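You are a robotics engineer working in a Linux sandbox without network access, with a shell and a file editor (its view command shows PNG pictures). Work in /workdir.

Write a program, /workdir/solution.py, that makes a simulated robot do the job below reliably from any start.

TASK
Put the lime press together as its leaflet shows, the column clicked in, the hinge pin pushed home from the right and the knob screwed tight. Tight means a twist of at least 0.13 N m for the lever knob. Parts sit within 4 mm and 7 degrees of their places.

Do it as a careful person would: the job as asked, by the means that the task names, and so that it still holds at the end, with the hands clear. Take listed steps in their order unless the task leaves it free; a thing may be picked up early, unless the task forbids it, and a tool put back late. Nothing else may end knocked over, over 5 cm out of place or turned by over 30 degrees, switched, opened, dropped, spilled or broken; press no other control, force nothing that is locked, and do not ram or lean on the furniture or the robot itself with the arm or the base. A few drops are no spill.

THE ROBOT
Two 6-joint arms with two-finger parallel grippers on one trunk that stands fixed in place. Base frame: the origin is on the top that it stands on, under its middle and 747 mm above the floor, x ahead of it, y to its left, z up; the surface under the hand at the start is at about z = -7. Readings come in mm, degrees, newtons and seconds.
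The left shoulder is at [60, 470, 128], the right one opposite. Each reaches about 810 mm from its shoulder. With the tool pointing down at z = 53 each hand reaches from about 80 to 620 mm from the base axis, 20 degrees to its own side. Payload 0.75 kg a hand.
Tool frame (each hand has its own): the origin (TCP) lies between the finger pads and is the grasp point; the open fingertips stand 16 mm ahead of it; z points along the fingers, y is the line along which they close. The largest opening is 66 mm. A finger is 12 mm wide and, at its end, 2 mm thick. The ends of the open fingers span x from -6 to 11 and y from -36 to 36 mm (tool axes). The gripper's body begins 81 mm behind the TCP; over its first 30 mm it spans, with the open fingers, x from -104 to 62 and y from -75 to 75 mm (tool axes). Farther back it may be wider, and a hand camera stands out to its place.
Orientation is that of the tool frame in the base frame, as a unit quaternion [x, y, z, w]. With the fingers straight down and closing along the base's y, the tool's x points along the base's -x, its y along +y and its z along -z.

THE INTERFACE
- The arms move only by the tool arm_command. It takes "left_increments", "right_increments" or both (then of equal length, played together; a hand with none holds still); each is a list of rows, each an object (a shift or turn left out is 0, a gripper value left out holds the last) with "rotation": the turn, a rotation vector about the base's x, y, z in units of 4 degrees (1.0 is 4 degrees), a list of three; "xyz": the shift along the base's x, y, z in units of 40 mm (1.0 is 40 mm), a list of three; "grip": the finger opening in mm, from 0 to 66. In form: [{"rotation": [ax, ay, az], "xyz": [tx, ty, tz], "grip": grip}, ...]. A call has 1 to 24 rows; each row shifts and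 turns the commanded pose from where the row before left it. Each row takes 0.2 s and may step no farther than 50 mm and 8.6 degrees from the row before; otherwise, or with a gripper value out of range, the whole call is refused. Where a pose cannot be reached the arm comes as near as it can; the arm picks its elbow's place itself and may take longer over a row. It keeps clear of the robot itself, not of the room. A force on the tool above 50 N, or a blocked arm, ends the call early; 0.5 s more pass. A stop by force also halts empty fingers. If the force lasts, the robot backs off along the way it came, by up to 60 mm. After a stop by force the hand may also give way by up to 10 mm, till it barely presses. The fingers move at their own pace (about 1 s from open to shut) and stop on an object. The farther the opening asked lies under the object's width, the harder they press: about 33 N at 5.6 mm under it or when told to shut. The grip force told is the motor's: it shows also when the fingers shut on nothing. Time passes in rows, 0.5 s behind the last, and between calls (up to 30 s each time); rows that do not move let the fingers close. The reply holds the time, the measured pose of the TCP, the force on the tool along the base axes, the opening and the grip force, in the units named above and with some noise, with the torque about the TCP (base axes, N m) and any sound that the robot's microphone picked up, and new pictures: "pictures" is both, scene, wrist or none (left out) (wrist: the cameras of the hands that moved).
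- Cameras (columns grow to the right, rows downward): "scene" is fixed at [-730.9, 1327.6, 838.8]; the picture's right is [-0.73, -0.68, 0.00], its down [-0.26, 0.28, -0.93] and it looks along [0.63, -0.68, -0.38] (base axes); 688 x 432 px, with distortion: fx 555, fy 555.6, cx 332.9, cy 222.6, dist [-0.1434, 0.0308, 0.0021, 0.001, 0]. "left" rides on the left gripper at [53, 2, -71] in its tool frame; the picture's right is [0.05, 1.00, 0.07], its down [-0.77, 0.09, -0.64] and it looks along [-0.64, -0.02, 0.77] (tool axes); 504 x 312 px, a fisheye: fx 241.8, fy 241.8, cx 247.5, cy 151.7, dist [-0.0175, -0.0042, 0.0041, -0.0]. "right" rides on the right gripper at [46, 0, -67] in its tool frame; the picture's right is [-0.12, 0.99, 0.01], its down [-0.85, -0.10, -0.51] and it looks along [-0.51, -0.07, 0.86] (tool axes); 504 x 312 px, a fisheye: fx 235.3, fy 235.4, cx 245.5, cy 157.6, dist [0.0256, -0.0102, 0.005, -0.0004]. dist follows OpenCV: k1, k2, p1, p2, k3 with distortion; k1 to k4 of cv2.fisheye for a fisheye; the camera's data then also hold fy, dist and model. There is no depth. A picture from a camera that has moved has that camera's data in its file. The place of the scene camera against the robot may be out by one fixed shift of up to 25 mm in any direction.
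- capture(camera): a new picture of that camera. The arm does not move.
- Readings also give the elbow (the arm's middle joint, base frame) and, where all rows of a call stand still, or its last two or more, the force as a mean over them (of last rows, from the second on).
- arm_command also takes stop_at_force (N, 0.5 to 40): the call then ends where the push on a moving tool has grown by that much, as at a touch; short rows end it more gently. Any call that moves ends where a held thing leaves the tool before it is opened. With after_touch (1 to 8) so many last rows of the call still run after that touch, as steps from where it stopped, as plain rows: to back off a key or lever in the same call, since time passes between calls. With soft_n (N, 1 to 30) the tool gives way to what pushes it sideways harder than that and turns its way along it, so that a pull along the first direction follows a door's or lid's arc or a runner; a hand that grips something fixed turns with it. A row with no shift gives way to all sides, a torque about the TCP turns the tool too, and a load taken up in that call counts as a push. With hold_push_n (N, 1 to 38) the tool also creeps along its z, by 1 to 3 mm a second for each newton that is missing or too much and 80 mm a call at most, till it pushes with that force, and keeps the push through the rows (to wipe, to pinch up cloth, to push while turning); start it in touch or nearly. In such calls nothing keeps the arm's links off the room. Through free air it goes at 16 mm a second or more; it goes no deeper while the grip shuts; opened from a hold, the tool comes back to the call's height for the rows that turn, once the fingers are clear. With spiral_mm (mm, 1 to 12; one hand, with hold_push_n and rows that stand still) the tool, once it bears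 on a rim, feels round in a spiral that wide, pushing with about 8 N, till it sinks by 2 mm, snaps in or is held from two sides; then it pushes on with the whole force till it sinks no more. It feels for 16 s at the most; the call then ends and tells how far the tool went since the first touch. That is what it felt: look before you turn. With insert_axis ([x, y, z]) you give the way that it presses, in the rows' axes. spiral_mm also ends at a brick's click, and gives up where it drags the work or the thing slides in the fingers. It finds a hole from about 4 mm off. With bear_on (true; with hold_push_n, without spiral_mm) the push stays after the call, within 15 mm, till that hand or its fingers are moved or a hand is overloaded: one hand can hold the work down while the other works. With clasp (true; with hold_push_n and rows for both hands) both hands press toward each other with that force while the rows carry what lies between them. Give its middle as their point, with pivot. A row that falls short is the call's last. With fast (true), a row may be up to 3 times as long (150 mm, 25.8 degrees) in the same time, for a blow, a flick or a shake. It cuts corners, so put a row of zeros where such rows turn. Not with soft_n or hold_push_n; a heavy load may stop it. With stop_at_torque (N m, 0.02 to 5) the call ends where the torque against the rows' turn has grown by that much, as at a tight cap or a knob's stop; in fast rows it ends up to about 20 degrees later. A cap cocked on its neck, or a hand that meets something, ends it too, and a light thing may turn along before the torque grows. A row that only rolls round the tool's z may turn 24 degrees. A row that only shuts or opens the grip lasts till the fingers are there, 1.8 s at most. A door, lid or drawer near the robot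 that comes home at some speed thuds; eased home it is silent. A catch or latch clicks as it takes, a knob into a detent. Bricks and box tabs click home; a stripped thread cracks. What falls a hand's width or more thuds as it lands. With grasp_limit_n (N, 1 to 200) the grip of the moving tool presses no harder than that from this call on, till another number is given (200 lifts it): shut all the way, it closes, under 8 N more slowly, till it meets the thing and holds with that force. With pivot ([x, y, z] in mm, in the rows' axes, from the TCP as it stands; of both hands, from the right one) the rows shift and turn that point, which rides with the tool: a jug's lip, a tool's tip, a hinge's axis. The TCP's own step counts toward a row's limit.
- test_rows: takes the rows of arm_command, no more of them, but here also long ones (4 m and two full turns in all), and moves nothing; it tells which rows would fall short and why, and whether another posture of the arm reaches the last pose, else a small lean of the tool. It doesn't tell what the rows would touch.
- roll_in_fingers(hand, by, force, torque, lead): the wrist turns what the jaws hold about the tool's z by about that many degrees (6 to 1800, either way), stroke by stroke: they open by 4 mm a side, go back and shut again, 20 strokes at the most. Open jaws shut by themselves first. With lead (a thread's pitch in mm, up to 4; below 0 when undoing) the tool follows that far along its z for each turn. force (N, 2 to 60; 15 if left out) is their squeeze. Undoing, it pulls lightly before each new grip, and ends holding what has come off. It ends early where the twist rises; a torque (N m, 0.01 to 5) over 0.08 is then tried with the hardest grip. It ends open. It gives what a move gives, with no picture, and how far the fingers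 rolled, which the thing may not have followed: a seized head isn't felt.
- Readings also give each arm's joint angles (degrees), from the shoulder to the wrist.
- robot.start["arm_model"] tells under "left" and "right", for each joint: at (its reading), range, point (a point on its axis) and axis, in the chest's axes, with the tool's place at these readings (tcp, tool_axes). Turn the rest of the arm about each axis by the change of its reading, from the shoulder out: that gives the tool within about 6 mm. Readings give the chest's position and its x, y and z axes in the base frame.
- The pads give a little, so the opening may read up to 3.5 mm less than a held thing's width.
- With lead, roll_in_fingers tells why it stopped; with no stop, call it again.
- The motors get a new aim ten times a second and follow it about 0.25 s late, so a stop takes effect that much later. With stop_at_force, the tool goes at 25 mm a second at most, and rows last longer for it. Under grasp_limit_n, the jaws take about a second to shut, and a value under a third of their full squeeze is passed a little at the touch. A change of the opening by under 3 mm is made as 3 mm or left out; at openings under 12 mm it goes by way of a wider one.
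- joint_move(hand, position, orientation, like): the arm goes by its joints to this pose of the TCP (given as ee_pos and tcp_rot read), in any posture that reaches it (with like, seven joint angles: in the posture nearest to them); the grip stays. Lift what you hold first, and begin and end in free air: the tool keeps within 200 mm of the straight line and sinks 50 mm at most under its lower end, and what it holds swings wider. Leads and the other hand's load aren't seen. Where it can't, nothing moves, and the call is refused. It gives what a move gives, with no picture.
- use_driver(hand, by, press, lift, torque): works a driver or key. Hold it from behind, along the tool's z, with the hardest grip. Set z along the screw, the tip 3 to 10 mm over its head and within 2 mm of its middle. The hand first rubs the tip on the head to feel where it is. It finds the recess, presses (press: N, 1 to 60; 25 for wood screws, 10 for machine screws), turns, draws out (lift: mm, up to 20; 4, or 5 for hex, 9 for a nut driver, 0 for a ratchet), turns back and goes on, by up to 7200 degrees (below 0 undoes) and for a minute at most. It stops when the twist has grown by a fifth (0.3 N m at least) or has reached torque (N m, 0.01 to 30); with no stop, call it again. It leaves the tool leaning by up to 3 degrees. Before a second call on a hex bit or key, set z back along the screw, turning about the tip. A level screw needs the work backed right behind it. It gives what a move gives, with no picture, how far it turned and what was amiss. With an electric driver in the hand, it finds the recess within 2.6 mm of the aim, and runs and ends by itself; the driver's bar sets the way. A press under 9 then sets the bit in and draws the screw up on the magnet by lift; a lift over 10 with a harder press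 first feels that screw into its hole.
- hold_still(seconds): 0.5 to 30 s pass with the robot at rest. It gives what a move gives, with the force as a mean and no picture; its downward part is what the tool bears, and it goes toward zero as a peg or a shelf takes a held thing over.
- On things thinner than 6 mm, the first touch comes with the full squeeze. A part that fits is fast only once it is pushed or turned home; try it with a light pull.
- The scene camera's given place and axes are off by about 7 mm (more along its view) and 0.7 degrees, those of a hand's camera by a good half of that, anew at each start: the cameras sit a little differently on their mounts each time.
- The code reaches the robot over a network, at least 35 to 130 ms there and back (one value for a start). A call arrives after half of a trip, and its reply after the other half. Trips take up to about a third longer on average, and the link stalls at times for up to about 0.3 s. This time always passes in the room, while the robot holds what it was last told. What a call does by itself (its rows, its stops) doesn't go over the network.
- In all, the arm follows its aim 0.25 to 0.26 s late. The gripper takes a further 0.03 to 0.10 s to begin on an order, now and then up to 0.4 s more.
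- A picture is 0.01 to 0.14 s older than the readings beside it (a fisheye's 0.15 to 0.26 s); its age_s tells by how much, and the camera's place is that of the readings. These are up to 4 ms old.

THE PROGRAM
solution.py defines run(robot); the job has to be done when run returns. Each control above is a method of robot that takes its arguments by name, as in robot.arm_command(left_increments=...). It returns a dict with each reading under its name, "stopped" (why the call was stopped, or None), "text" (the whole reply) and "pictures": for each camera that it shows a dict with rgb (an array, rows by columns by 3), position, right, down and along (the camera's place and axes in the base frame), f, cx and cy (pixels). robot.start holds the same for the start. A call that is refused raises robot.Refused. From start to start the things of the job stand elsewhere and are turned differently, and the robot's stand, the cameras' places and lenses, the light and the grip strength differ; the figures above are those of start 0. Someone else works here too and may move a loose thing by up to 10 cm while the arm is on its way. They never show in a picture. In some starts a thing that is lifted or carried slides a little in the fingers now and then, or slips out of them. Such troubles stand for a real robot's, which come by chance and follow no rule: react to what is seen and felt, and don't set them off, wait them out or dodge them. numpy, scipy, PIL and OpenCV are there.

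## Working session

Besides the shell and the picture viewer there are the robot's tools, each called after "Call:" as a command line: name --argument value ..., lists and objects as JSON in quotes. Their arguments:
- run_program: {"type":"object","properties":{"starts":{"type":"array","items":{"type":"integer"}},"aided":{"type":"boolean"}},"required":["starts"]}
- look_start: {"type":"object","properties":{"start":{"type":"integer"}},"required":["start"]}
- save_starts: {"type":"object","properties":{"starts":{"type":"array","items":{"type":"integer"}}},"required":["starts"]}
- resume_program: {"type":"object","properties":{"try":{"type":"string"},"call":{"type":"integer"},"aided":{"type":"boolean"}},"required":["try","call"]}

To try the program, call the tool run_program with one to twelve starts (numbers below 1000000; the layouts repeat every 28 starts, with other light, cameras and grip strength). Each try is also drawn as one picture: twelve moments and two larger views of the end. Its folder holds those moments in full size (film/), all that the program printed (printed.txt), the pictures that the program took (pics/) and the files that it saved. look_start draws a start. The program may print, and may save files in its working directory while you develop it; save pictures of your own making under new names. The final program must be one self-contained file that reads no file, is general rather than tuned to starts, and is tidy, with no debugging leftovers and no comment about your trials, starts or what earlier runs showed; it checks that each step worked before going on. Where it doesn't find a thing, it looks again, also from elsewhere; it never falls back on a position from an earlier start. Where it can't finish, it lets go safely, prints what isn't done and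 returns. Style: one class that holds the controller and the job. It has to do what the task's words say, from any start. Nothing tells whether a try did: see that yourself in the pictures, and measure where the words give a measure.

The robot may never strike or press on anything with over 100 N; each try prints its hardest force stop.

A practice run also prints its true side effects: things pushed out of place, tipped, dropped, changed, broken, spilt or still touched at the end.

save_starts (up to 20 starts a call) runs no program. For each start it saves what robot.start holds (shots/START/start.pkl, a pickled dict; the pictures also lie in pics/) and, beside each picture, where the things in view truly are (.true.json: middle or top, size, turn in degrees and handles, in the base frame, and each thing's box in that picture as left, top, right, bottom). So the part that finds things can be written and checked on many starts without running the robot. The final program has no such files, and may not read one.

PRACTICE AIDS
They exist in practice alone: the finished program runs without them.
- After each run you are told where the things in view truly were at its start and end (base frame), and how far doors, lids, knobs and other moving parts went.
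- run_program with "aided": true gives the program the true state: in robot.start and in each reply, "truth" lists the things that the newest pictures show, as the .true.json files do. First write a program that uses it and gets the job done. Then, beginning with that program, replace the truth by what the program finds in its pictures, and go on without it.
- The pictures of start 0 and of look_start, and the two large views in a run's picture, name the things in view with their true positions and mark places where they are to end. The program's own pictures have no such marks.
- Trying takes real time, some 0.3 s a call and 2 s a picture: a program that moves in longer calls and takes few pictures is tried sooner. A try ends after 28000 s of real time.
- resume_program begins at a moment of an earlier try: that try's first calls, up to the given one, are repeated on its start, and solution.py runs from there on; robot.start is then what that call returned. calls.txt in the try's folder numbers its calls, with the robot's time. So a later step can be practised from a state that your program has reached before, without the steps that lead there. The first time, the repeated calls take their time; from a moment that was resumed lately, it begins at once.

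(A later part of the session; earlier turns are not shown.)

```bash
cd /workdir; cat > solution.py <<'E'
import numpy as np, pickle, os, sys
from scipy.spatial.transform import Rotation as Rot
DOWN=np.diag([-1.,1,-1])
def Rz(a): return Rot.from_euler('z',a,degrees=True).as_matrix()
def Ry(a): return Rot.from_euler('y',a,degrees=True).as_matrix()
class C:
    def __init__(s,robot):
        s.r=robot; s.last=robot.start
        s.cmd={h:s.pose(h) for h in('left','right')}
        s.log=[]
    def pose(s,h): return np.array(s.last[h+'_ee_pos'],float),Rot.from_quat(s.last[h+'_tcp_rot']).as_matrix()
    def go(s,h,p,R,hold=1,**kw):
        p0,R0=s.cmd[h]; d=np.array(p,float)-p0; rv=Rot.from_matrix(R@R0.T).as_rotvec(degrees=True)
        n=int(max(1,np.ceil(np.linalg.norm(d)/40),np.ceil(np.linalg.norm(rv)/8)))
        rows=[dict(xyz=list(d/n/40),rotation=list(rv/n/4))]*n+[{}]*hold
        while rows:
            s.last=s.r.arm_command(**{h+'_increments':rows[:24]},**kw); rows=rows[24:]
        s.cmd[h]=(np.array(p,float),R)
        q,Q=s.pose(h)
        print(h,'cmd',np.round(p,1),'err',np.round(q-p,1),np.round(Rot.from_matrix(Q@R.T).as_rotvec(degrees=True),2),s.last['stopped'],s.last['time'],s.last[h+'_force'])
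    def snap(s,c):
        r=s.r.capture(camera=c); s.log.append(r); return r
def run(robot):
    c=C(robot)
    print(os.getcwd(),sys.version,[a for a in dir(robot) if not a.startswith('_')])
    print(robot.start.get('truth'))
    R=Ry(-35)@DOWN
    for p in [(450,-245,220),(530,-380,190),(530,-245,190),(530,-110,190),(500,-110,100),(500,-245,100),(500,-380,100)]:
        c.go('right',p,R); r=c.snap('right')
    print(c.last['text']); print(c.last.keys()); print(r['text']); print(r.keys())
    c.go('right',(400,-245,250),DOWN)
    pickle.dump(c.log,open('log.pkl','wb'))
E
```

```text
(no output)
```

Call:
run_program --starts '[0]' --aided true

```text
start 0: the program ran to its end; ended at 14 s after 15 calls; force stops 0; side effects: none; picture: runs/004_start0/film.png
truly, at the start (base frame, mm): lime press base middle [247.0, -92.0, 38.0], turned -75.0 degrees; steel juice cup middle [512.0, -79.0, 19.0], turned 71.0 degrees; funnel holder middle [301.0, -384.0, 6.0], turned -107.0 degrees; press funnel middle [502.0, 65.0, 12.0], turned -128.0 degrees; strainer cone middle [376.0, -2.0, 11.0], turned -55.0 degrees; return spring middle [328.0, -288.0, 16.0], turned 102.0 degrees; press head middle [474.0, -242.0, 9.0], turned -104.0 degrees; press lever middle [638.0, 182.0, 18.0], turned 17.0 degrees; hinge pin middle [355.0, 202.0, 12.0], turned 65.0 degrees; press column middle [451.0, 203.0, 90.0], turned 75.0 degrees; lever knob middle [209.0, 163.0, 8.0], turned -103.0 degrees; blue clay cup middle [386.0, 574.0, 18.0], turned -68.0 degrees; yellow clay cup middle [305.0, 555.0, 18.0], turned -98.0 degrees; deck rest middle [422.0, 760.0, -2.0], turned 101.0 degrees; green clay cup middle [352.0, 447.0, 18.0], turned -132.0 degrees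; tasting carrier leaflet middle [644.0, 773.0, 131.0], turned -89.0 degrees
truly, at the end (base frame, mm): lime press base middle [247.0, -92.0, 38.0], turned -75.0 degrees; steel juice cup middle [512.0, -79.0, 19.0], turned 71.0 degrees; funnel holder middle [301.0, -384.0, 6.0], turned -107.0 degrees; press funnel middle [502.0, 65.0, 12.0], turned -128.0 degrees; strainer cone middle [376.0, -2.0, 11.0], turned -55.0 degrees; return spring middle [328.0, -288.0, 16.0], turned 102.0 degrees; press head middle [474.0, -242.0, 9.0], turned -104.0 degrees; press lever middle [638.0, 182.0, 18.0], turned 17.0 degrees; hinge pin middle [355.0, 202.0, 12.0], turned 65.0 degrees; press column middle [451.0, 203.0, 90.0], turned 75.0 degrees; lever knob middle [209.0, 163.0, 8.0], turned -103.0 degrees; blue clay cup middle [386.0, 574.0, 18.0], turned -68.0 degrees; yellow clay cup middle [305.0, 555.0, 18.0], turned -98.0 degrees; deck rest middle [422.0, 760.0, -2.0], turned 101.0 degrees; green clay cup middle [352.0, 447.0, 18.0], turned -132.0 degrees; lime press leaflet middle [664.0, -245.0, 131.0], turned -89.0 degrees
], 'size': [51.0, 51.0, 51.0], 'yaw': -98.0, 'tilt': 0, 'foot_top_z': [-7.0, 44.0]}, {'name': 'deck rest', 'centre': [422.0, 760.0, -2.0], 'size': [209.0, 83.0, 12.0], 'yaw': 101.0, 'tilt': 180, 'foot_top_z': [-7.0, 4.0]}, {'name': 'green clay cup', 'centre': [352.0, 447.0, 18.0], 'size': [51.0, 51.0, 51.0], 'yaw': -132.0, 'tilt': 0, 'foot_top_z': [-7.0, 44.0]}, {'name': 'tasting carrier leaflet', 'centre': [644.0, 773.0, 131.0], 'size': [439.0, 201.0, 277.0], 'yaw': -89.0, 'tilt': 0, 'foot_top_z': [-7.0, 270.0]}]
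right cmd [ 450 -245  220] err [-3.6 -0.8  2.3] [0.3  0.2  0.58] None 1.8 [0.1, 0.7, 3.0]
right cmd [ 530 -380  190] err [-4.  -1.4 -2.9] [0.26 0.81 0.32] None 3.4 [-4.4, -1.2, -0.5]
right cmd [ 530 -245  190] err [-3.3 -1.6 -2.9] [0.12 0.56 0.76] None 5.0 [-4.5, -3.2, -1.6]
right cmd [ 530 -110  190] err [-2.6 -0.8 -4.8] [-0.06  0.56  0.94] None 6.8 [-6.8, -6.6, -2.3]
right cmd [ 500 -110  100] err [ -2.9  -2.1 -10. ] [-0.72  1.03  0.37] None 8.2 [4.7, 5.2, -1.0]
right cmd [ 500 -245  100] err [-0.9 -3.2 -8.7] [-0.47  1.06  0.33] None 9.9 [5.5, 3.5, -0.3]
right cmd [ 500 -380  100] err [-0.3 -1.6 -4.6] [0.05 1.06 0.62] None 11.5 [5.7, 1.5, -0.7]
time: 11.5
left_ee_pos: [366.7, 664.1, 210.0]
left_tcp_rot: [-0.003, 1.0, -0.006, -0.013]
left_force: [-0.6, 0.0, -0.5]
left_torque: [-0.01, -0.06, -0.03]
left_opening: 66.0
left_gripper_force: 0.2
left_joint angles: [-32.2, 1.9, 0.0, 91.3, -0.2, 88.5, -31.9]
left_elbow: [118.9, 507.1, 426.0]
right_ee_pos: [499.7, -381.6, 95.4]
right_tcp_rot: [-0.005, 0.957, 0.002, 0.292]
right_force: [5.7, 1.5, -0.7]
right_torque: [-0.1, 0.14, -0.02]
right_opening: 66.0
right_gripper_force: 0.0
right_joint angles: [14.8, 5.1, 0.0, 117.1, -18.2, 25.8, 28.4]
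right_elbow: [143.0, -447.9, 421.1]
right joints allow a turn about the tool's z of: [140.0, -200.0]
chest position: [0.0, -0.1, 128.1]
chest axes: [[1.0, 0.0, 0.0], [0.0, 1.0, 0.0], [0.0, 0.0, 1.0]]
dict_keys(['stopped', 'text', 'time', 'left_ee_pos', 'left_tcp_rot', 'left_force', 'left_torque', 'left_opening', 'left_gripper_force', 'left_joint angles', 'left_elbow', 'right_ee_pos', 'right_tcp_rot', 'right_force', 'right_torque', 'right_opening', 'right_gripper_force', 'right_joint angles', 'right_elbow', "right joints allow a turn about the tool's z of", 'chest position', 'chest axes', 'truth', 'pictures'])
taken
dict_keys(['stopped', 'text', 'taken', 'truth', 'pictures'])
right cmd [ 400 -245  250] err [-1.6 -3.   0.6] [0.   0.11 0.11] None 13.6 [-5.9, -3.4, -3.7]
```

```bash
cd /workdir; ls -R runs/004_start0 | head -70; head -c 600 runs/004_start0/printed.txt; cat runs/004_start0/calls.txt | cut -c1-150 | head -5; cat > dev/mont.py <<'E'
import sys,cv2,numpy as np
def mont(ims,cols,scale=1.0,rot=False):
    ims=[cv2.imread(i) if isinstance(i,str) else i for i in ims]
    if rot: ims=[i[::-1,::-1] for i in ims]
    ims=[cv2.resize(i,None,fx=scale,fy=scale,interpolation=cv2.INTER_CUBIC if scale>1 else cv2.INTER_AREA) for i in ims]
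    h=max(i.shape[0] for i in ims); w=max(i.shape[1] for i in ims)
    rows=(len(ims)+cols-1)//cols
    M=np.zeros((rows*h,cols*w,3),np.uint8)
    for k,i in enumerate(ims): M[k//cols*h:k//cols*h+i.shape[0],k%cols*w:k%cols*w+i.shape[1]]=i
    return M
if __name__=='__main__':
    cv2.imwrite(sys.argv[1],mont(sys.argv[5:],int(sys.argv[2]),float(sys.argv[3]),sys.argv[4]=='r'))
E
python3 dev/mont.py /tmp/a.png 2 1.8 r $(ls runs/004_start0/pics/*right.png | head -5 | tail -4)
```

```text
runs/004_start0:
calls.txt
film
film.png
log.pkl
pics
printed.txt
solution.py

runs/004_start0/film:
00_0s.png
01_0s.png
02_5s.png
03_5s.png
04_5s.png
05_5s.png
06_12s.png
07_12s.png
08_12s.png
09_12s.png
10_14s.png
11_14s.png

runs/004_start0/pics:
000_left.json
000_left.png
000_right.json
000_right.png
000_scene.json
000_scene.png
002_right.json
002_right.png
004_right.json
004_right.png
007_right.json
007_right.png
009_right.json
009_right.png
011_right.json
011_right.png
013_right.json
013_right.png
016_right.json
016_right.png
/workdir/runs/004_start0 3.13.15 (main, Aug  5 2026, 12:25:43) [GCC 15.3.0] ['Refused', 'start']
[{'name': 'lime press base', 'centre': [247.0, -92.0, 38.0], 'size': [115.0, 167.0, 90.0], 'yaw': -75.0, 'tilt': 0, 'foot_top_z': [-7.0, 83.0]}, {'name': 'steel juice cup', 'centre': [512.0, -79.0, 19.0], 'size': [54.0, 54.0, 52.0], 'yaw': 71.0, 'tilt': 0, 'foot_top_z': [-7.0, 45.0]}, {'name': 'funnel holder', 'centre': [301.0, -384.0, 6.0], 'size': [71.0, 133.0, 27.0], 'yaw': -107.0, 'tilt': 0, 'foot_top_z': [-7.0, 20.0]}, {'name': 'press funnel', 'centre': [502.0, 65.0, 12.0], 'size': [62.0, 62.01 1.8 s arm_command
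2 1.8 s capture
3 3.4 s arm_command
4 3.5 s capture
5 5.0 s arm_command
```

View /tmp/a.png

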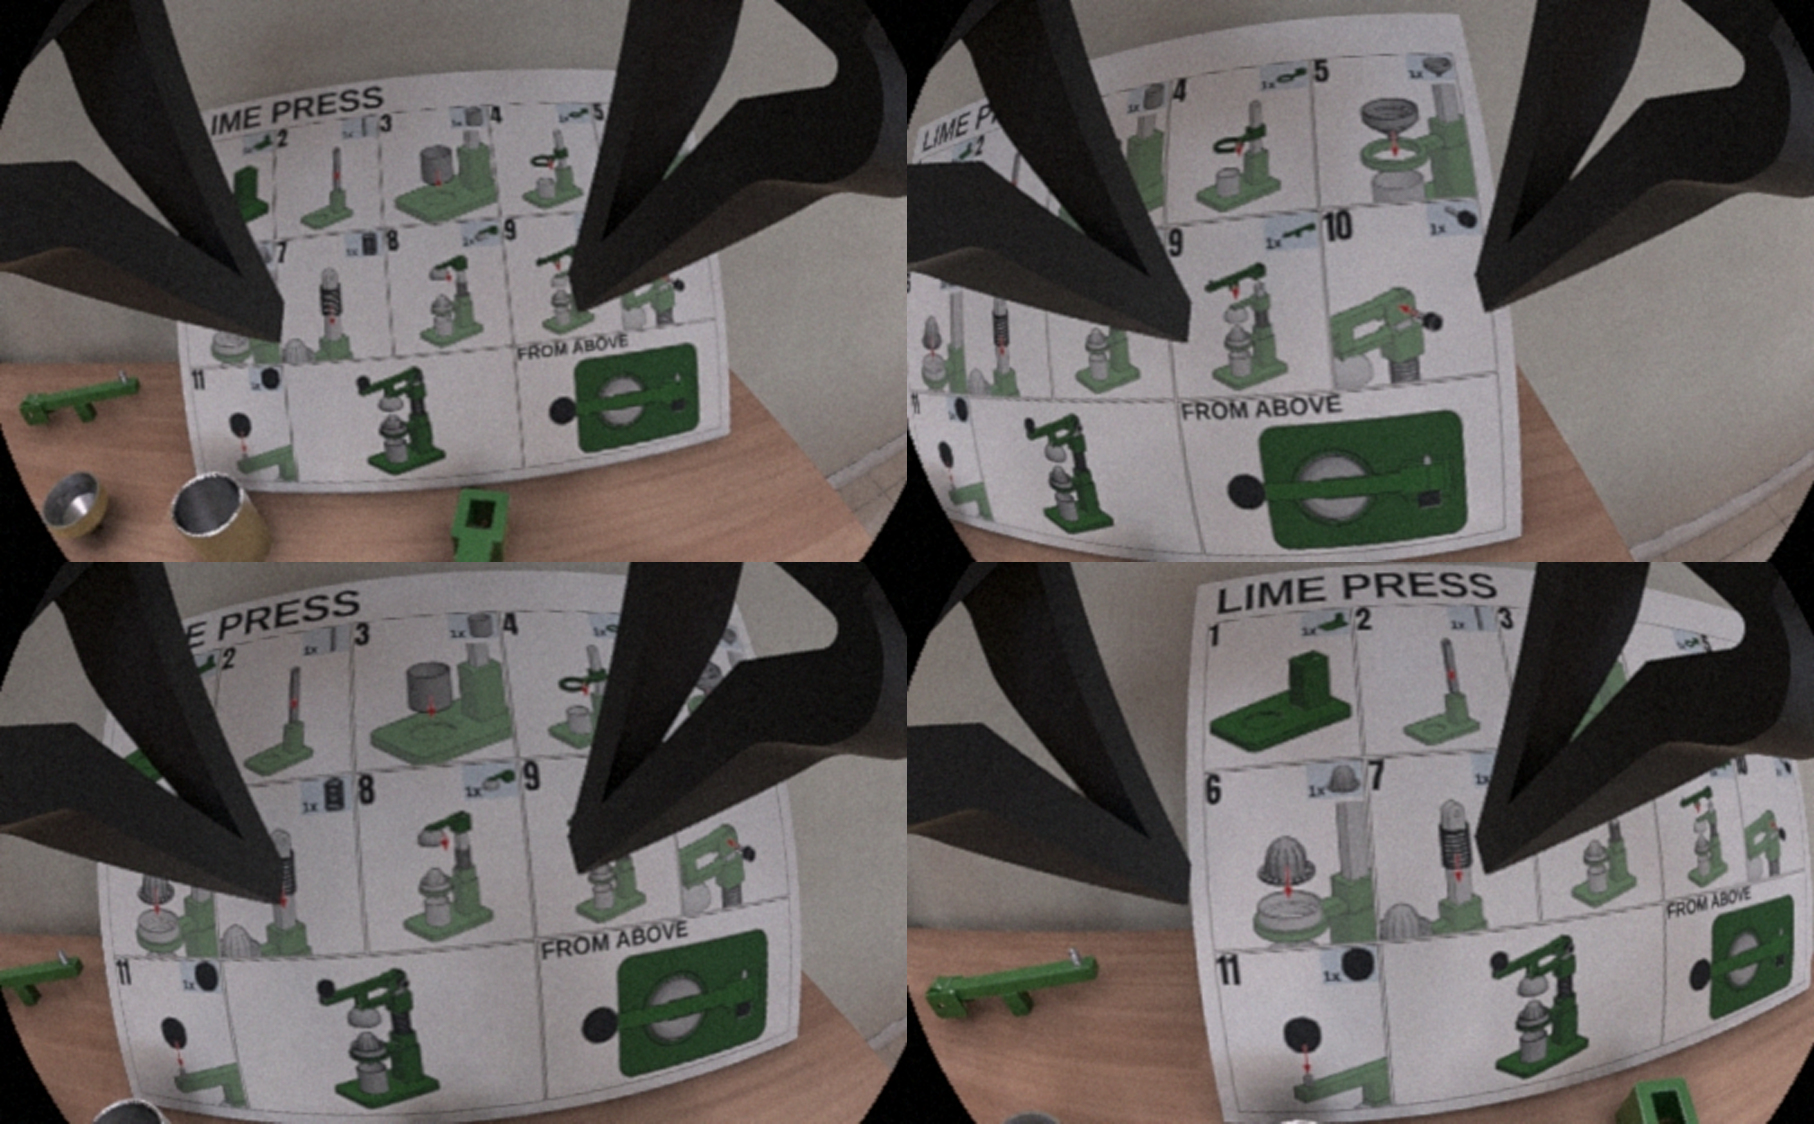

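View /workdir/runs/004_start0/film.png

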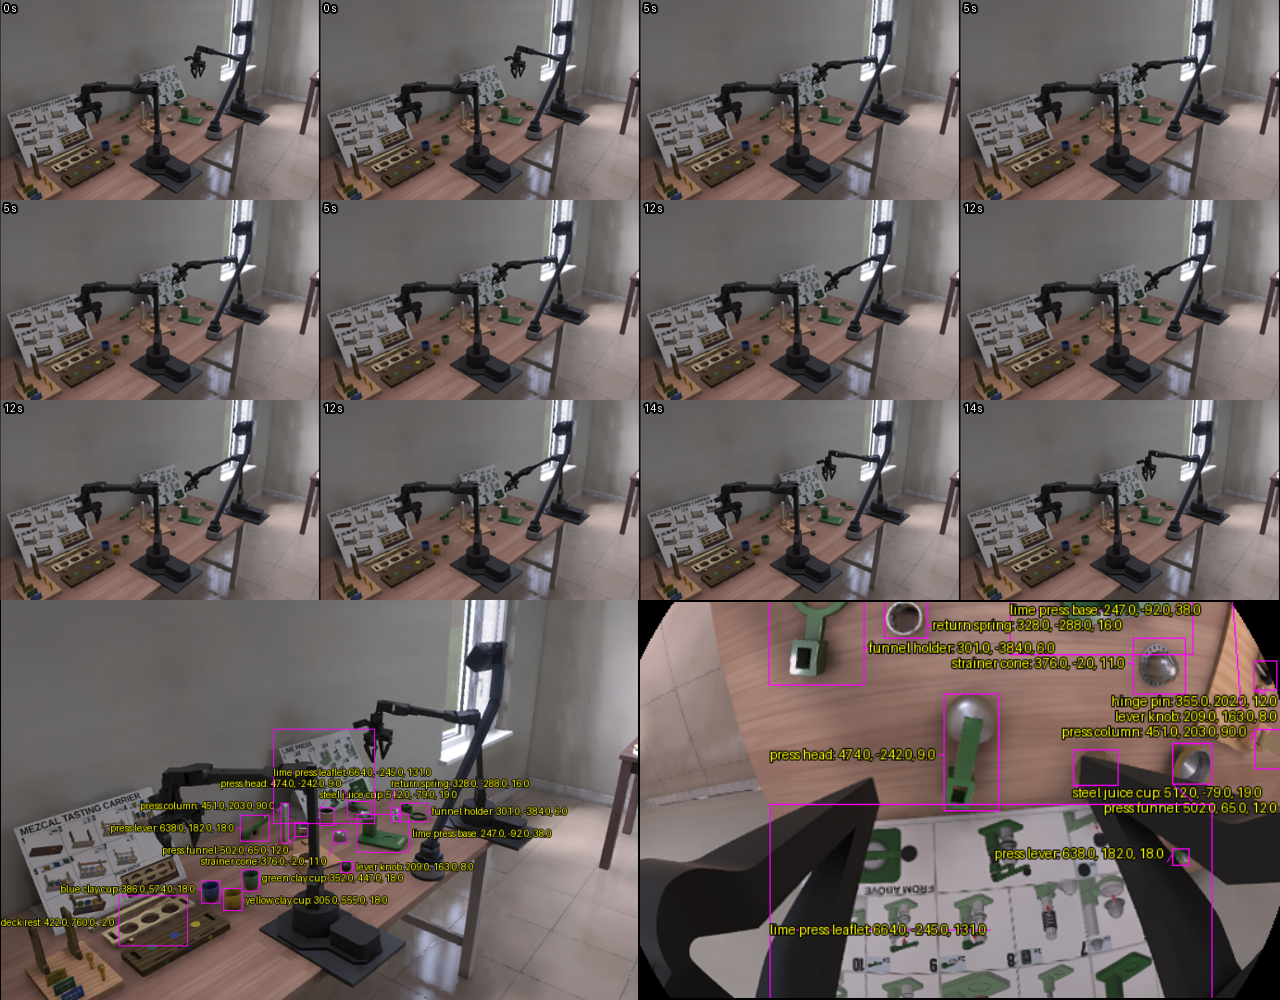

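```bash
cd /workdir; python3 dev/mont.py /tmp/a.png 5 0.75 r $(for i in $(seq 0 29); do echo shots/$i/pics/000_right.png; done)
```

```text
(no output)
```

View /tmp/a.png

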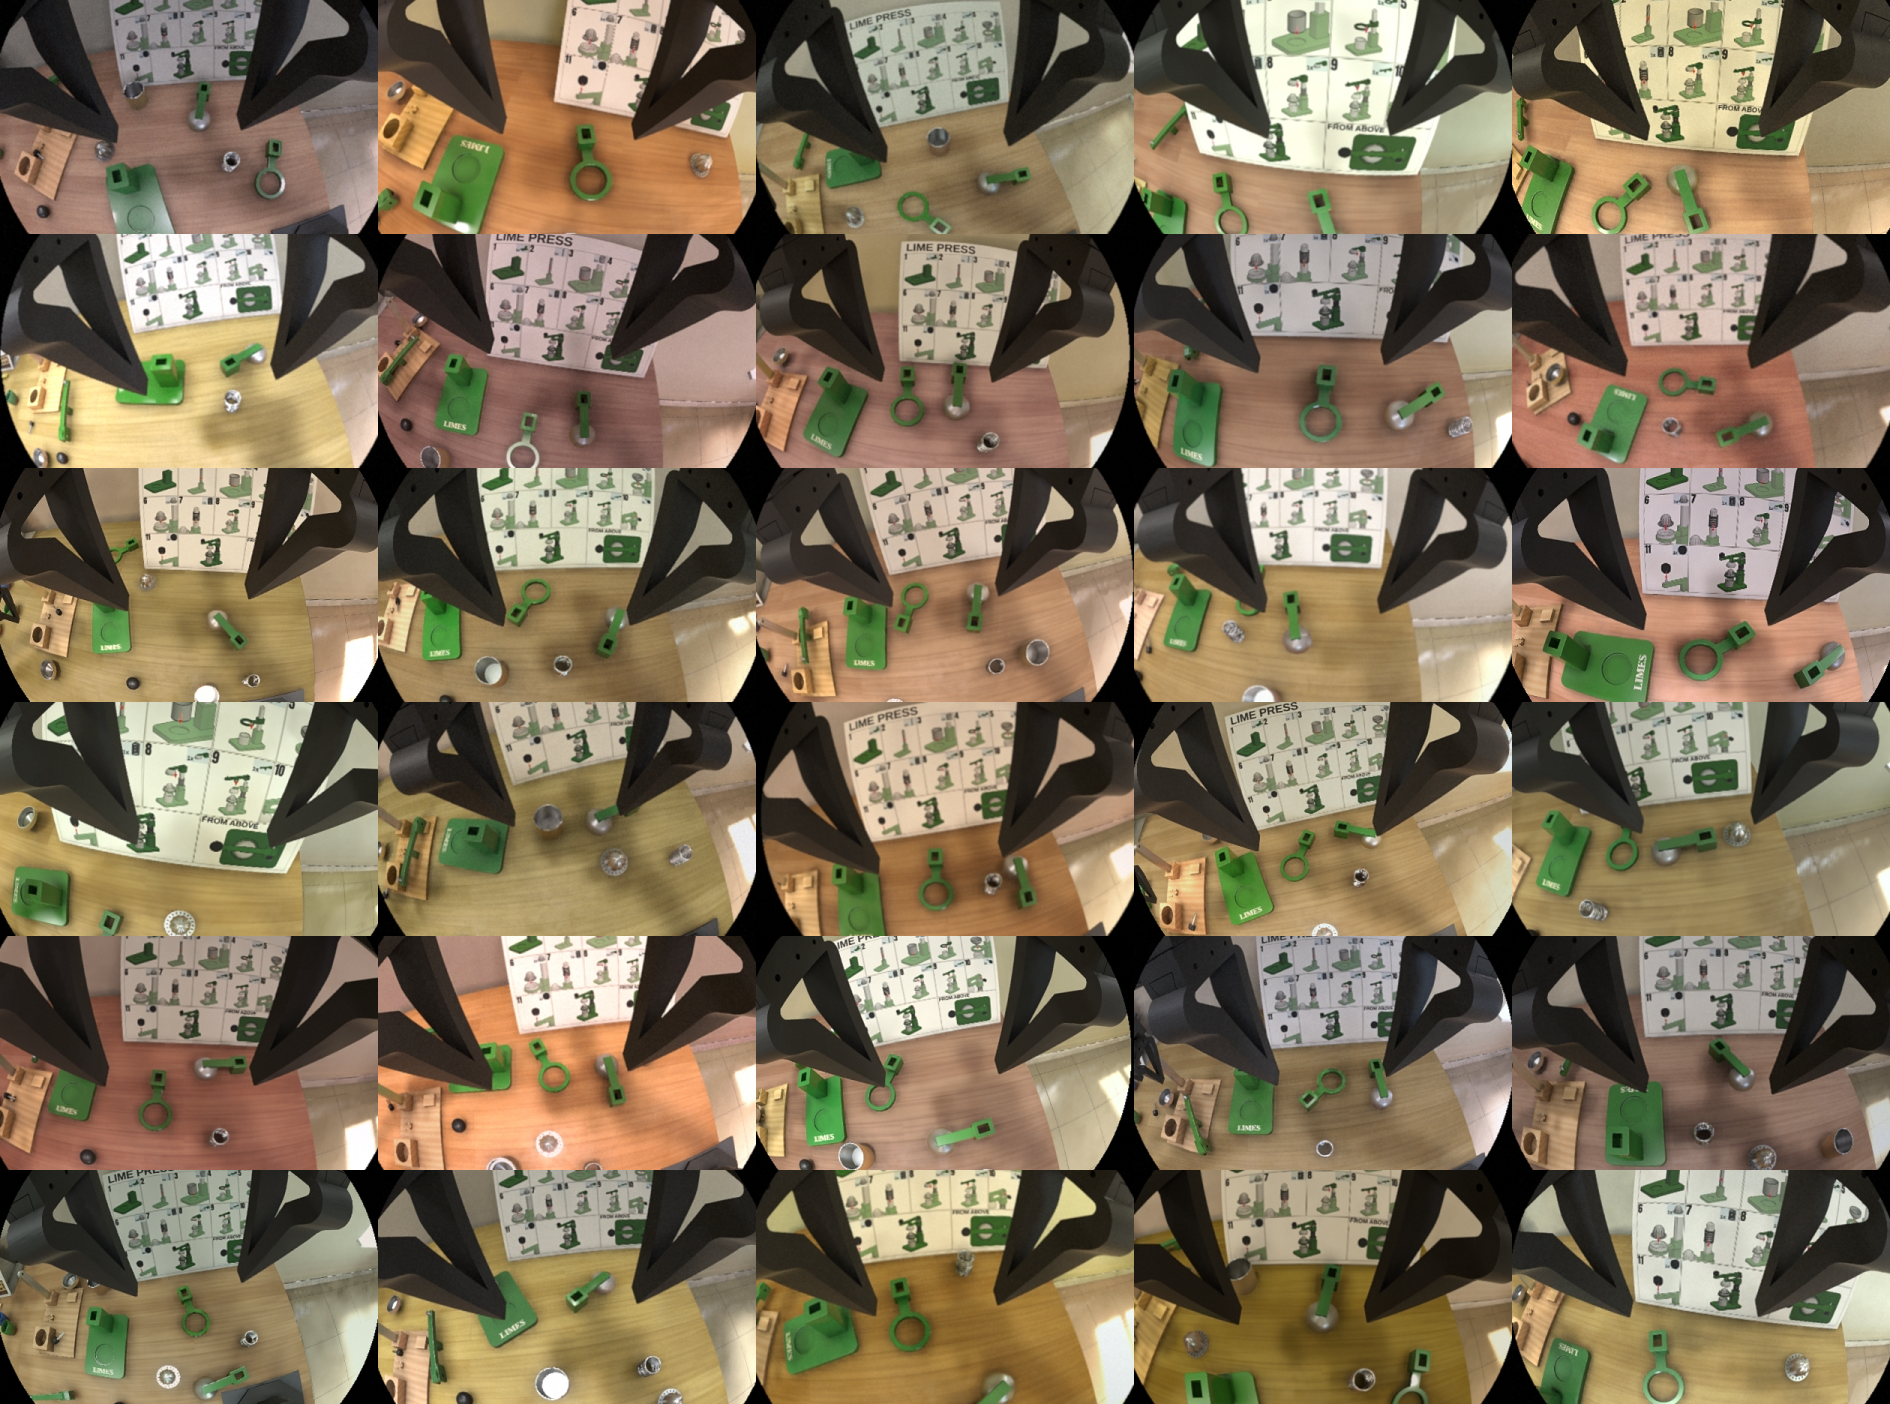

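```bash
cd /workdir; cat > dev/kin.py <<'E'
import numpy as np, pickle, time
from scipy.spatial.transform import Rotation as Rot
DOWN=np.diag([-1.,1,-1])
def Rz(a):
    c,s=np.cos(np.radians(a)),np.sin(np.radians(a)); return np.array([[c,-s,0],[s,c,0],[0,0,1.]])
def Ry(a):
    c,s=np.cos(np.radians(a)),np.sin(np.radians(a)); return np.array([[c,0,s],[0,1.,0],[-s,0,c]])
def Rx(a):
    c,s=np.cos(np.radians(a)),np.sin(np.radians(a)); return np.array([[1.,0,0],[0,c,-s],[0,s,c]])
SH={'left':np.array([60,470,128.]),'right':np.array([60,-470,128.])}
SIGN={'left':np.array([-1,1,1,-1,1,-1.]),'right':np.ones(6)}
LO=np.array([-175,-104,2,-175,-105,-175.]);HI=np.array([175,70,178,175,126,175.])
UP=np.array([59.55,0,300]);FORE=300.;HAND=199.74
def fk(h,q,full=False):
    R1=Rz(q[0]);R2=R1@Ry(q[1]);e=SH[h]+R2@UP;R3=R2@Ry(q[2]);w=e+R3[:,2]*FORE
    R4=R3@Rz(q[3]);R5=R4@Ry(q[4]);R=R5@Rz(q[5]);p=w+R[:,2]*HAND
    if full: return p,R,np.array([SH[h],SH[h],e,w,w,w]),np.array([R1[:,2],R2[:,1],R3[:,1],R4[:,2],R5[:,1],R[:,2]])
    return p,R
def ik(h,p,R,like=None):
    w=p-R[:,2]*HAND-SH[h];a=np.degrees(np.arctan2(w[1],w[0]));r=np.hypot(*w[:2]);d=np.hypot(r,w[2]);L=np.linalg.norm(UP)
    if d>L+FORE-1e-6: return None
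    off=np.degrees(np.arctan2(UP[0],UP[2]))
    q1=np.degrees(np.arctan2(r,w[2])-np.arccos((L*L+d*d-FORE**2)/(2*L*d)))-off
    q2=180-np.degrees(np.arccos((L*L+FORE**2-d*d)/(2*L*FORE)))+off
    M=(Rz(a)@Ry(q1+q2)).T@R
    b=np.degrees(np.arccos(np.clip(M[2,2],-1,1)));c=np.degrees(np.arctan2(M[1,2],M[0,2]));e=np.degrees(np.arctan2(M[2,1],-M[2,0]))
    wrap=lambda x:(x+180)%360-180
    S=[np.array([a,q1,q2,c,b,e]),np.array([a,q1,q2,wrap(c+180),-b,wrap(e+180)])]
    S=[q for q in S if (q>LO).all() and (q<HI).all()]
    if like is None: S=[q for q in S if q[4]>0]
    if not S: return None
    return S[0] if like is None else min(S,key=lambda q:np.abs(q-like).sum())
def joints(r,h): return np.delete(np.array(r[h+'_joint angles'],float),2)*SIGN[h]
def pose(r,h): return np.array(r[h+'_ee_pos'],float),Rot.from_quat(r[h+'_tcp_rot']).as_matrix()
def jac(h,q):
    p,R,P,A=fk(h,q,True); return np.vstack([np.radians(np.cross(A,p-P).T),A.T])
def fine(r,h):
    q=joints(r,h);p,R=pose(r,h);p0,R0=fk(h,q);J=jac(h,q)
    e=np.r_[p-p0,Rot.from_matrix(R@R0.T).as_rotvec(degrees=True)];w=np.r_[[1/.1]*3,[1/.05]*3]
    return q+np.linalg.lstsq(np.vstack([J*w[:,None],np.eye(6)/.04]),np.r_[e*w,np.zeros(6)],rcond=None)[0]
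class C:
    def __init__(s,robot):
        s.r=robot; s.last=robot.start; s.log=[]; s.shots=[]
        s.q={h:fine(s.last,h) for h in SH}; s.mount={}
        for h in SH:
            pic=robot.start['pictures'].get(h) or robot.capture(camera=h)['pictures'][h]; p,R=pose(s.last,h)
            s.mount[h]=(R.T@(pic['position']-p),R.T@np.array([pic['right'],pic['down'],pic['along']]).T)
    def rows(s,h,qs):
        rows=[];p0,R0=fk(h,s.q[h])
        for q in qs:
            p,R=fk(h,q);rows.append(dict(xyz=list((p-p0)/40),rotation=list(Rot.from_matrix(R@R0.T).as_rotvec(degrees=True)/4)));p0,R0=p,R
        s.q[h]=np.array(qs[-1]);return rows
    def send(s,h,rows,**kw):
        while rows:
            s.last=s.r.arm_command(**{h+'_increments':rows[:24]},**kw); rows=rows[24:]
            s.log.append((h,s.q[h].copy(),{k:v for k,v in s.last.items() if k!='pictures'}))
            if s.last['stopped']: print('STOP',s.last['stopped']);break
    def goq(s,h,q,hold=0,**kw):
        q0=s.q[h]
        for n in range(1,200):
            qs=[q0+(q-q0)*k/n for k in range(n+1)];P=[fk(h,x) for x in qs]
            if all(np.linalg.norm(a[0]-b[0])<45 and Rot.from_matrix(a[1]@b[1].T).magnitude()<np.radians(8.4) for a,b in zip(P,P[1:])):break
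        s.send(h,s.rows(h,qs[1:])+[{}]*hold,**kw)
    def line(s,h,p,R,step=40,hold=0,**kw):
        p0,R0=fk(h,s.q[h]);d=np.array(p,float)-p0;rv=Rot.from_matrix(R@R0.T).as_rotvec()
        n=int(max(1,np.ceil(np.linalg.norm(d)/step),np.ceil(np.degrees(np.linalg.norm(rv))/8)));qs=[];q=s.q[h]
        for k in range(1,n+1):
            q=ik(h,p0+d*k/n,Rot.from_rotvec(rv*k/n).as_matrix()@R0,q);qs.append(q)
        s.send(h,s.rows(h,qs)+[{}]*hold,**kw)
    def snap(s,c,tag=''):
        r=s.r.capture(camera=c); s.shots.append(dict(cam=c,tag=tag,pic=r['pictures'][c],read={k:v for k,v in s.last.items() if k!='pictures'},cmd=s.q.get(c),truth=r.get('truth'),n=len(s.log))); return r
    def view(s,h,target,az,tilt,dist,roll=0,inward=24):
        R=Rz(az)@Ry(-tilt)@DOWN@Rz(roll); d=R@np.array([-np.sin(np.radians(inward)),0,np.cos(np.radians(inward))])
        return np.array(target)-d*dist-R@s.mount[h][0],R
    def save(s): pickle.dump(dict(log=s.log,shots=s.shots,start=s.r.start),open('log.pkl','wb'))
HP=np.array([[x,y,z] for z,xs,ys in [(16,(-6,11),(-36,36)),(-20,(-30,15),(-50,50)),(-50,(-70,20),(-70,70)),(-81,(-104,0,62),(-75,0,75)),(-110,(-104,0,80),(-75,0,75)),(-200,(-40,40),(-40,40))] for x in xs for y in ys],float)
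def clear(p,R,things,zt):
    P=p+HP@R.T; c=P[:,2].min()-zt
    for t in things:
        L=(P-t['centre'])@Rz(t['yaw']-90*('leaflet' not in t['name'])); d=np.maximum(np.abs(L)-np.array(t['size'])/2,0); c=min(c,np.linalg.norm(d,axis=1).min())
    return c
E
python3 - <<'E'
import sys; sys.path.insert(0,'/workdir/dev')
from kin import *
for s in range(6):
    d=pickle.load(open(f'/workdir/shots/{s}/start.pkl','rb'))
    for h in SH:
        m=d['arm_model'][h]; q=np.delete(np.array(m['at']),2)*SIGN[h]; p,R=fk(h,q)
        pic=d['pictures'][h];P,Q=pose(d,h)
        print(s,h,np.round(p-m['tcp']-[0,0,128],2),np.abs(R.T-m['tool_axes']).max().round(4),np.round(p-P,1),np.round(Q.T@(pic['position']-P),1),np.round(Q.T@pic['along'],2),pic['f'],np.abs(ik(h,p,R)-q).max().round(3))
E
cat > solution.py <<'E'
import sys; sys.path.insert(0,'/workdir/dev')
from kin import *
def run(robot):
    c=C(robot); T=robot.start['truth']; D={t['name']:t for t in T}; zt=D['lime press base']['foot_top_z'][0]
    t0=time.time()
    for h in SH:
        sg=1 if h=='right' else -1
        c.goq(h,np.array([sg*10,-20,90,0,90,0.]))
    for name in ['lime press base','funnel holder','press head','return spring','steel juice cup','strainer cone','lever knob','press lever','hinge pin','press funnel','press column']:
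        t=D[name];tc=np.array(t['centre']);h='right' if tc[1]<0 else 'left'
        if name=='press column': tc[2]+=65
        az0=np.degrees(np.arctan2(*(tc-SH[h])[1::-1]));n=0
        for az,tilt,roll in [(0,-20,0),(0,0,90),(0,0,-90),(0,20,0),(0,48,0),(-45,40,0),(-80,35,0),(45,40,0),(80,35,0),(0,-20,150)]:
            for dist in range(190 if name=='lime press base' else 115,260,10):
                p,R=c.view(h,tc,az0+az,tilt,dist,roll)
                if clear(p,R,T,zt)>28: break
            else: continue
            q=ik(h,p,R)
            if q is None or q[4]<15: continue
            qu=ik(h,p+[0,0,100]-(tc-SH[h])*[.08,.08,0],R)
            if qu is None or qu[4]<15: continue
            c.goq(h,qu);c.goq(h,q,hold=2);c.snap(h,name);c.goq(h,qu);n+=1
        print(name,n,round(time.time()-t0))
        c.goq(h,np.array([az0,-20,90,0,90,0.]))
    c.save()
E
```

```text
0 left [-0.06 -0.01  0.03] 0.0007 [ 0.2 -0.2 -0.2] [ 53.5   0.9 -71. ] [-0.64 -0.02  0.77] 241.8 0.0
0 right [-0.13  0.01 -0.03] 0.0008 [-0.1 -0.3  0.2] [ 46.2  -1.  -66.9] [-0.5  -0.07  0.86] 235.3 0.0
1 left [-0.11 -0.04  0.04] 0.0009 [-0.1  0.1  0. ] [ 50.9  -2.6 -72. ] [-0.56  0.02  0.83] 264.8 0.0
1 right [-0.09  0.03 -0.07] 0.0009 [-0.1  0.  -0.1] [ 53.3   2.1 -67.1] [-0.58  0.01  0.81] 257.1 0.0
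2 left [-0.1  -0.04 -0.06] 0.0009 [0.  0.1 0. ] [ 50.7  -1.2 -71.5] [-0.54 -0.03  0.84] 261.6 0.0
2 right [-0.08  0.02 -0.02] 0.0008 [-0.1  0.   0.2] [ 54.4  -2.7 -68.7] [-0.63 -0.06  0.77] 246.1 0.0
3 left [-0.13  0.03  0.01] 0.0009 [-0.2  0.1  0. ] [ 46.   -5.4 -69.1] [-0.6  -0.02  0.8 ] 249.5 0.0
3 right [-0.07 -0.07 -0.07] 0.0009 [-0.1  0.2 -0.1] [ 51.4   7.9 -66.6] [-0.55 -0.02  0.84] 247.0 0.0
4 left [-0.07 -0.04 -0.03] 0.0009 [-0.1  0.2  0.1] [ 50.5  -0.5 -69.1] [-0.55 -0.04  0.83] 248.4 0.0
4 right [-0.05  0.02 -0.03] 0.001 [-0.  -0.2  0.1] [ 50.4  -2.4 -66.3] [-0.57 -0.02  0.82] 243.5 0.0
5 left [-0.09 -0.05 -0.07] 0.0009 [-0.1 -0.1 -0.1] [ 48.6   0.7 -72.9] [-0.5   0.05  0.86] 237.7 0.0
5 right [-0.07  0.05  0.02] 0.0009 [0.1 0.  0. ] [ 51.3   2.2 -69.7] [-0.62  0.01  0.78] 248.3 0.0
```

Call:
run_program --starts '[11]' --aided true

```text
start 11: the program ran to its end; ended at 535 s after 348 calls; force stops 0; side effects: none; picture: runs/005_start11/film.png
truly, at the start (base frame, mm): lime press base middle [389.0, -45.0, 41.0], turned -79.0 degrees; steel juice cup middle [293.0, -190.0, 23.0], turned -162.0 degrees; funnel holder middle [457.0, -256.0, 11.0], turned 59.0 degrees; press funnel middle [196.0, 153.0, 17.0], turned 29.0 degrees; strainer cone middle [145.0, -266.0, 15.0], turned -95.0 degrees; return spring middle [306.0, -319.0, 20.0], turned 159.0 degrees; press head middle [375.0, -429.0, 14.0], turned 59.0 degrees; press lever middle [523.0, -79.0, 22.0], turned 1.0 degrees; hinge pin middle [439.0, 142.0, 17.0], turned 28.0 degrees; press column middle [487.0, 185.0, 91.0], turned 90.0 degrees; lever knob middle [220.0, -84.0, 12.0], turned 132.0 degrees; blue clay cup middle [441.0, 467.0, 25.0], turned -77.0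 degrees; green clay cup middle [307.0, 441.0, 25.0], turned -119.0 degrees; yellow clay cup middle [257.0, 530.0, 25.0], turned -116.0 degrees; deck rest middle [422.0, 696.0, 4.0], turned -76.0 degrees; tasting carrier leaflet middle [649.0, 712.0, 139.0], turned -90.0 degrees
truly, at the end (base frame, mm): lime press base middle [389.0, -45.0, 41.0], turned -79.0 degrees; steel juice cup middle [293.0, -190.0, 23.0], turned -162.0 degrees; funnel holder middle [457.0, -256.0, 11.0], turned 59.0 degrees; press funnel middle [196.0, 153.0, 17.0], turned 29.0 degrees; strainer cone middle [145.0, -266.0, 15.0], turned -95.0 degrees; return spring middle [306.0, -319.0, 20.0], turned 159.0 degrees; press head middle [375.0, -429.0, 14.0], turned 59.0 degrees; press lever middle [523.0, -79.0, 22.0], turned 1.0 degrees; hinge pin middle [382.0, 103.0, 17.0], turned 29.0 degrees; press column middle [487.0, 186.0, 91.0], turned 90.0 degrees; lever knob middle [220.0, -84.0, 12.0], turned 132.0 degrees; green clay cup middle [307.0, 441.0, 25.0], turned -119.0 degrees; press parts rack middle [417.0, 145.0, 18.0], turned -90.0 degrees; blue clay cup middle [441.0, 467.0, 25.0], turned -77.0 degrees; yellow clay cup middle [257.0, 530.0, 25.0], turned -116.0 degrees; lime press leaflet middle [654.0, -353.0, 139.0], turned -90.0 degrees
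lime press base 7 27
funnel holder 8 59
press head 9 94
return spring 9 129
steel juice cup 9 164
strainer cone 9 199
lever knob 8 233
press lever 2 241
hinge pin 6 265
press funnel 9 301
press column 6 321
```

```bash
cd /workdir; cat > dev/cam.py <<'E'
import numpy as np,cv2,pickle,sys
sys.path.insert(0,'/workdir/dev')
from kin import *
from mont import mont
def camR(p): return np.array([p['right'],p['down'],p['along']]).T
def projc(p,X):
    r=np.hypot(X[...,0],X[...,1])+1e-12;t=np.arctan2(r,X[...,2]);k=p['dist'];t2=t*t
    d=t*(1+t2*(k[0]+t2*(k[1]+t2*(k[2]+t2*k[3]))))/r
    return np.stack([p['f']*X[...,0]*d+p['cx'],p['fy']*X[...,1]*d+p['cy']],-1)
def proj(p,X): return projc(p,(np.asarray(X,float)-p['position'])@camR(p))
def rayc(p,uv):
    uv=np.asarray(uv,float);x=(uv[...,0]-p['cx'])/p['f'];y=(uv[...,1]-p['cy'])/p['fy'];d=np.hypot(x,y)+1e-12;t=d.copy();k=p['dist']
    for _ in range(8):
        t2=t*t;t=d/(1+t2*(k[0]+t2*(k[1]+t2*(k[2]+t2*k[3]))))
    return np.stack([x/d*np.sin(t),y/d*np.sin(t),np.cos(t)],-1)
def persp(p,X,half,n=400,gain=True):
    d=np.asarray(X,float)-p['position'];D=np.linalg.norm(d);z=d/D;up=np.array([0,0,1.]) if z[2]>-.9 else p['down']
    x=np.cross(z,up);x/=np.linalg.norm(x);y=np.cross(z,x);g=np.linspace(-half,half,n)
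    W=np.asarray(X)+g[None,:,None]*x+g[:,None,None]*y;uv=proj(p,W).astype(np.float32)
    return cv2.remap(p['rgb'][...,::-1],uv[...,0],uv[...,1],cv2.INTER_CUBIC)
E
python3 - <<'E'
import sys; sys.path.insert(0,'/workdir/dev')
from cam import *
L=pickle.load(open('/workdir/runs/005_start11/log.pkl','rb'))
def ims(n,half):
    o=[]
    for s in L['shots']:
        if s['tag']==n:
            t=[t for t in s['truth']+L['start']['truth'] if t['name']==n][0];c=np.array(t['centre'])
            if 'column' in n:c[2]+=65
            o.append(persp(s['pic'],c,half,380))
    return o
cv2.imwrite('/tmp/a.png',mont(ims('lime press base',110)[:5]+ims('funnel holder',80)[1:]+ims('press head',80)[1:],5))
cv2.imwrite('/tmp/b.png',mont(sum([ims(n,45)[::2][:5] for n in ['return spring','steel juice cup','strainer cone','press funnel']],[]),5))
cv2.imwrite('/tmp/c.png',mont(ims('lever knob',35)[2:8:2]+ims('press lever',100)+ims('hinge pin',60)[:5]+ims('press column',40)[1:],5))
E
```

```text
(no output)
```

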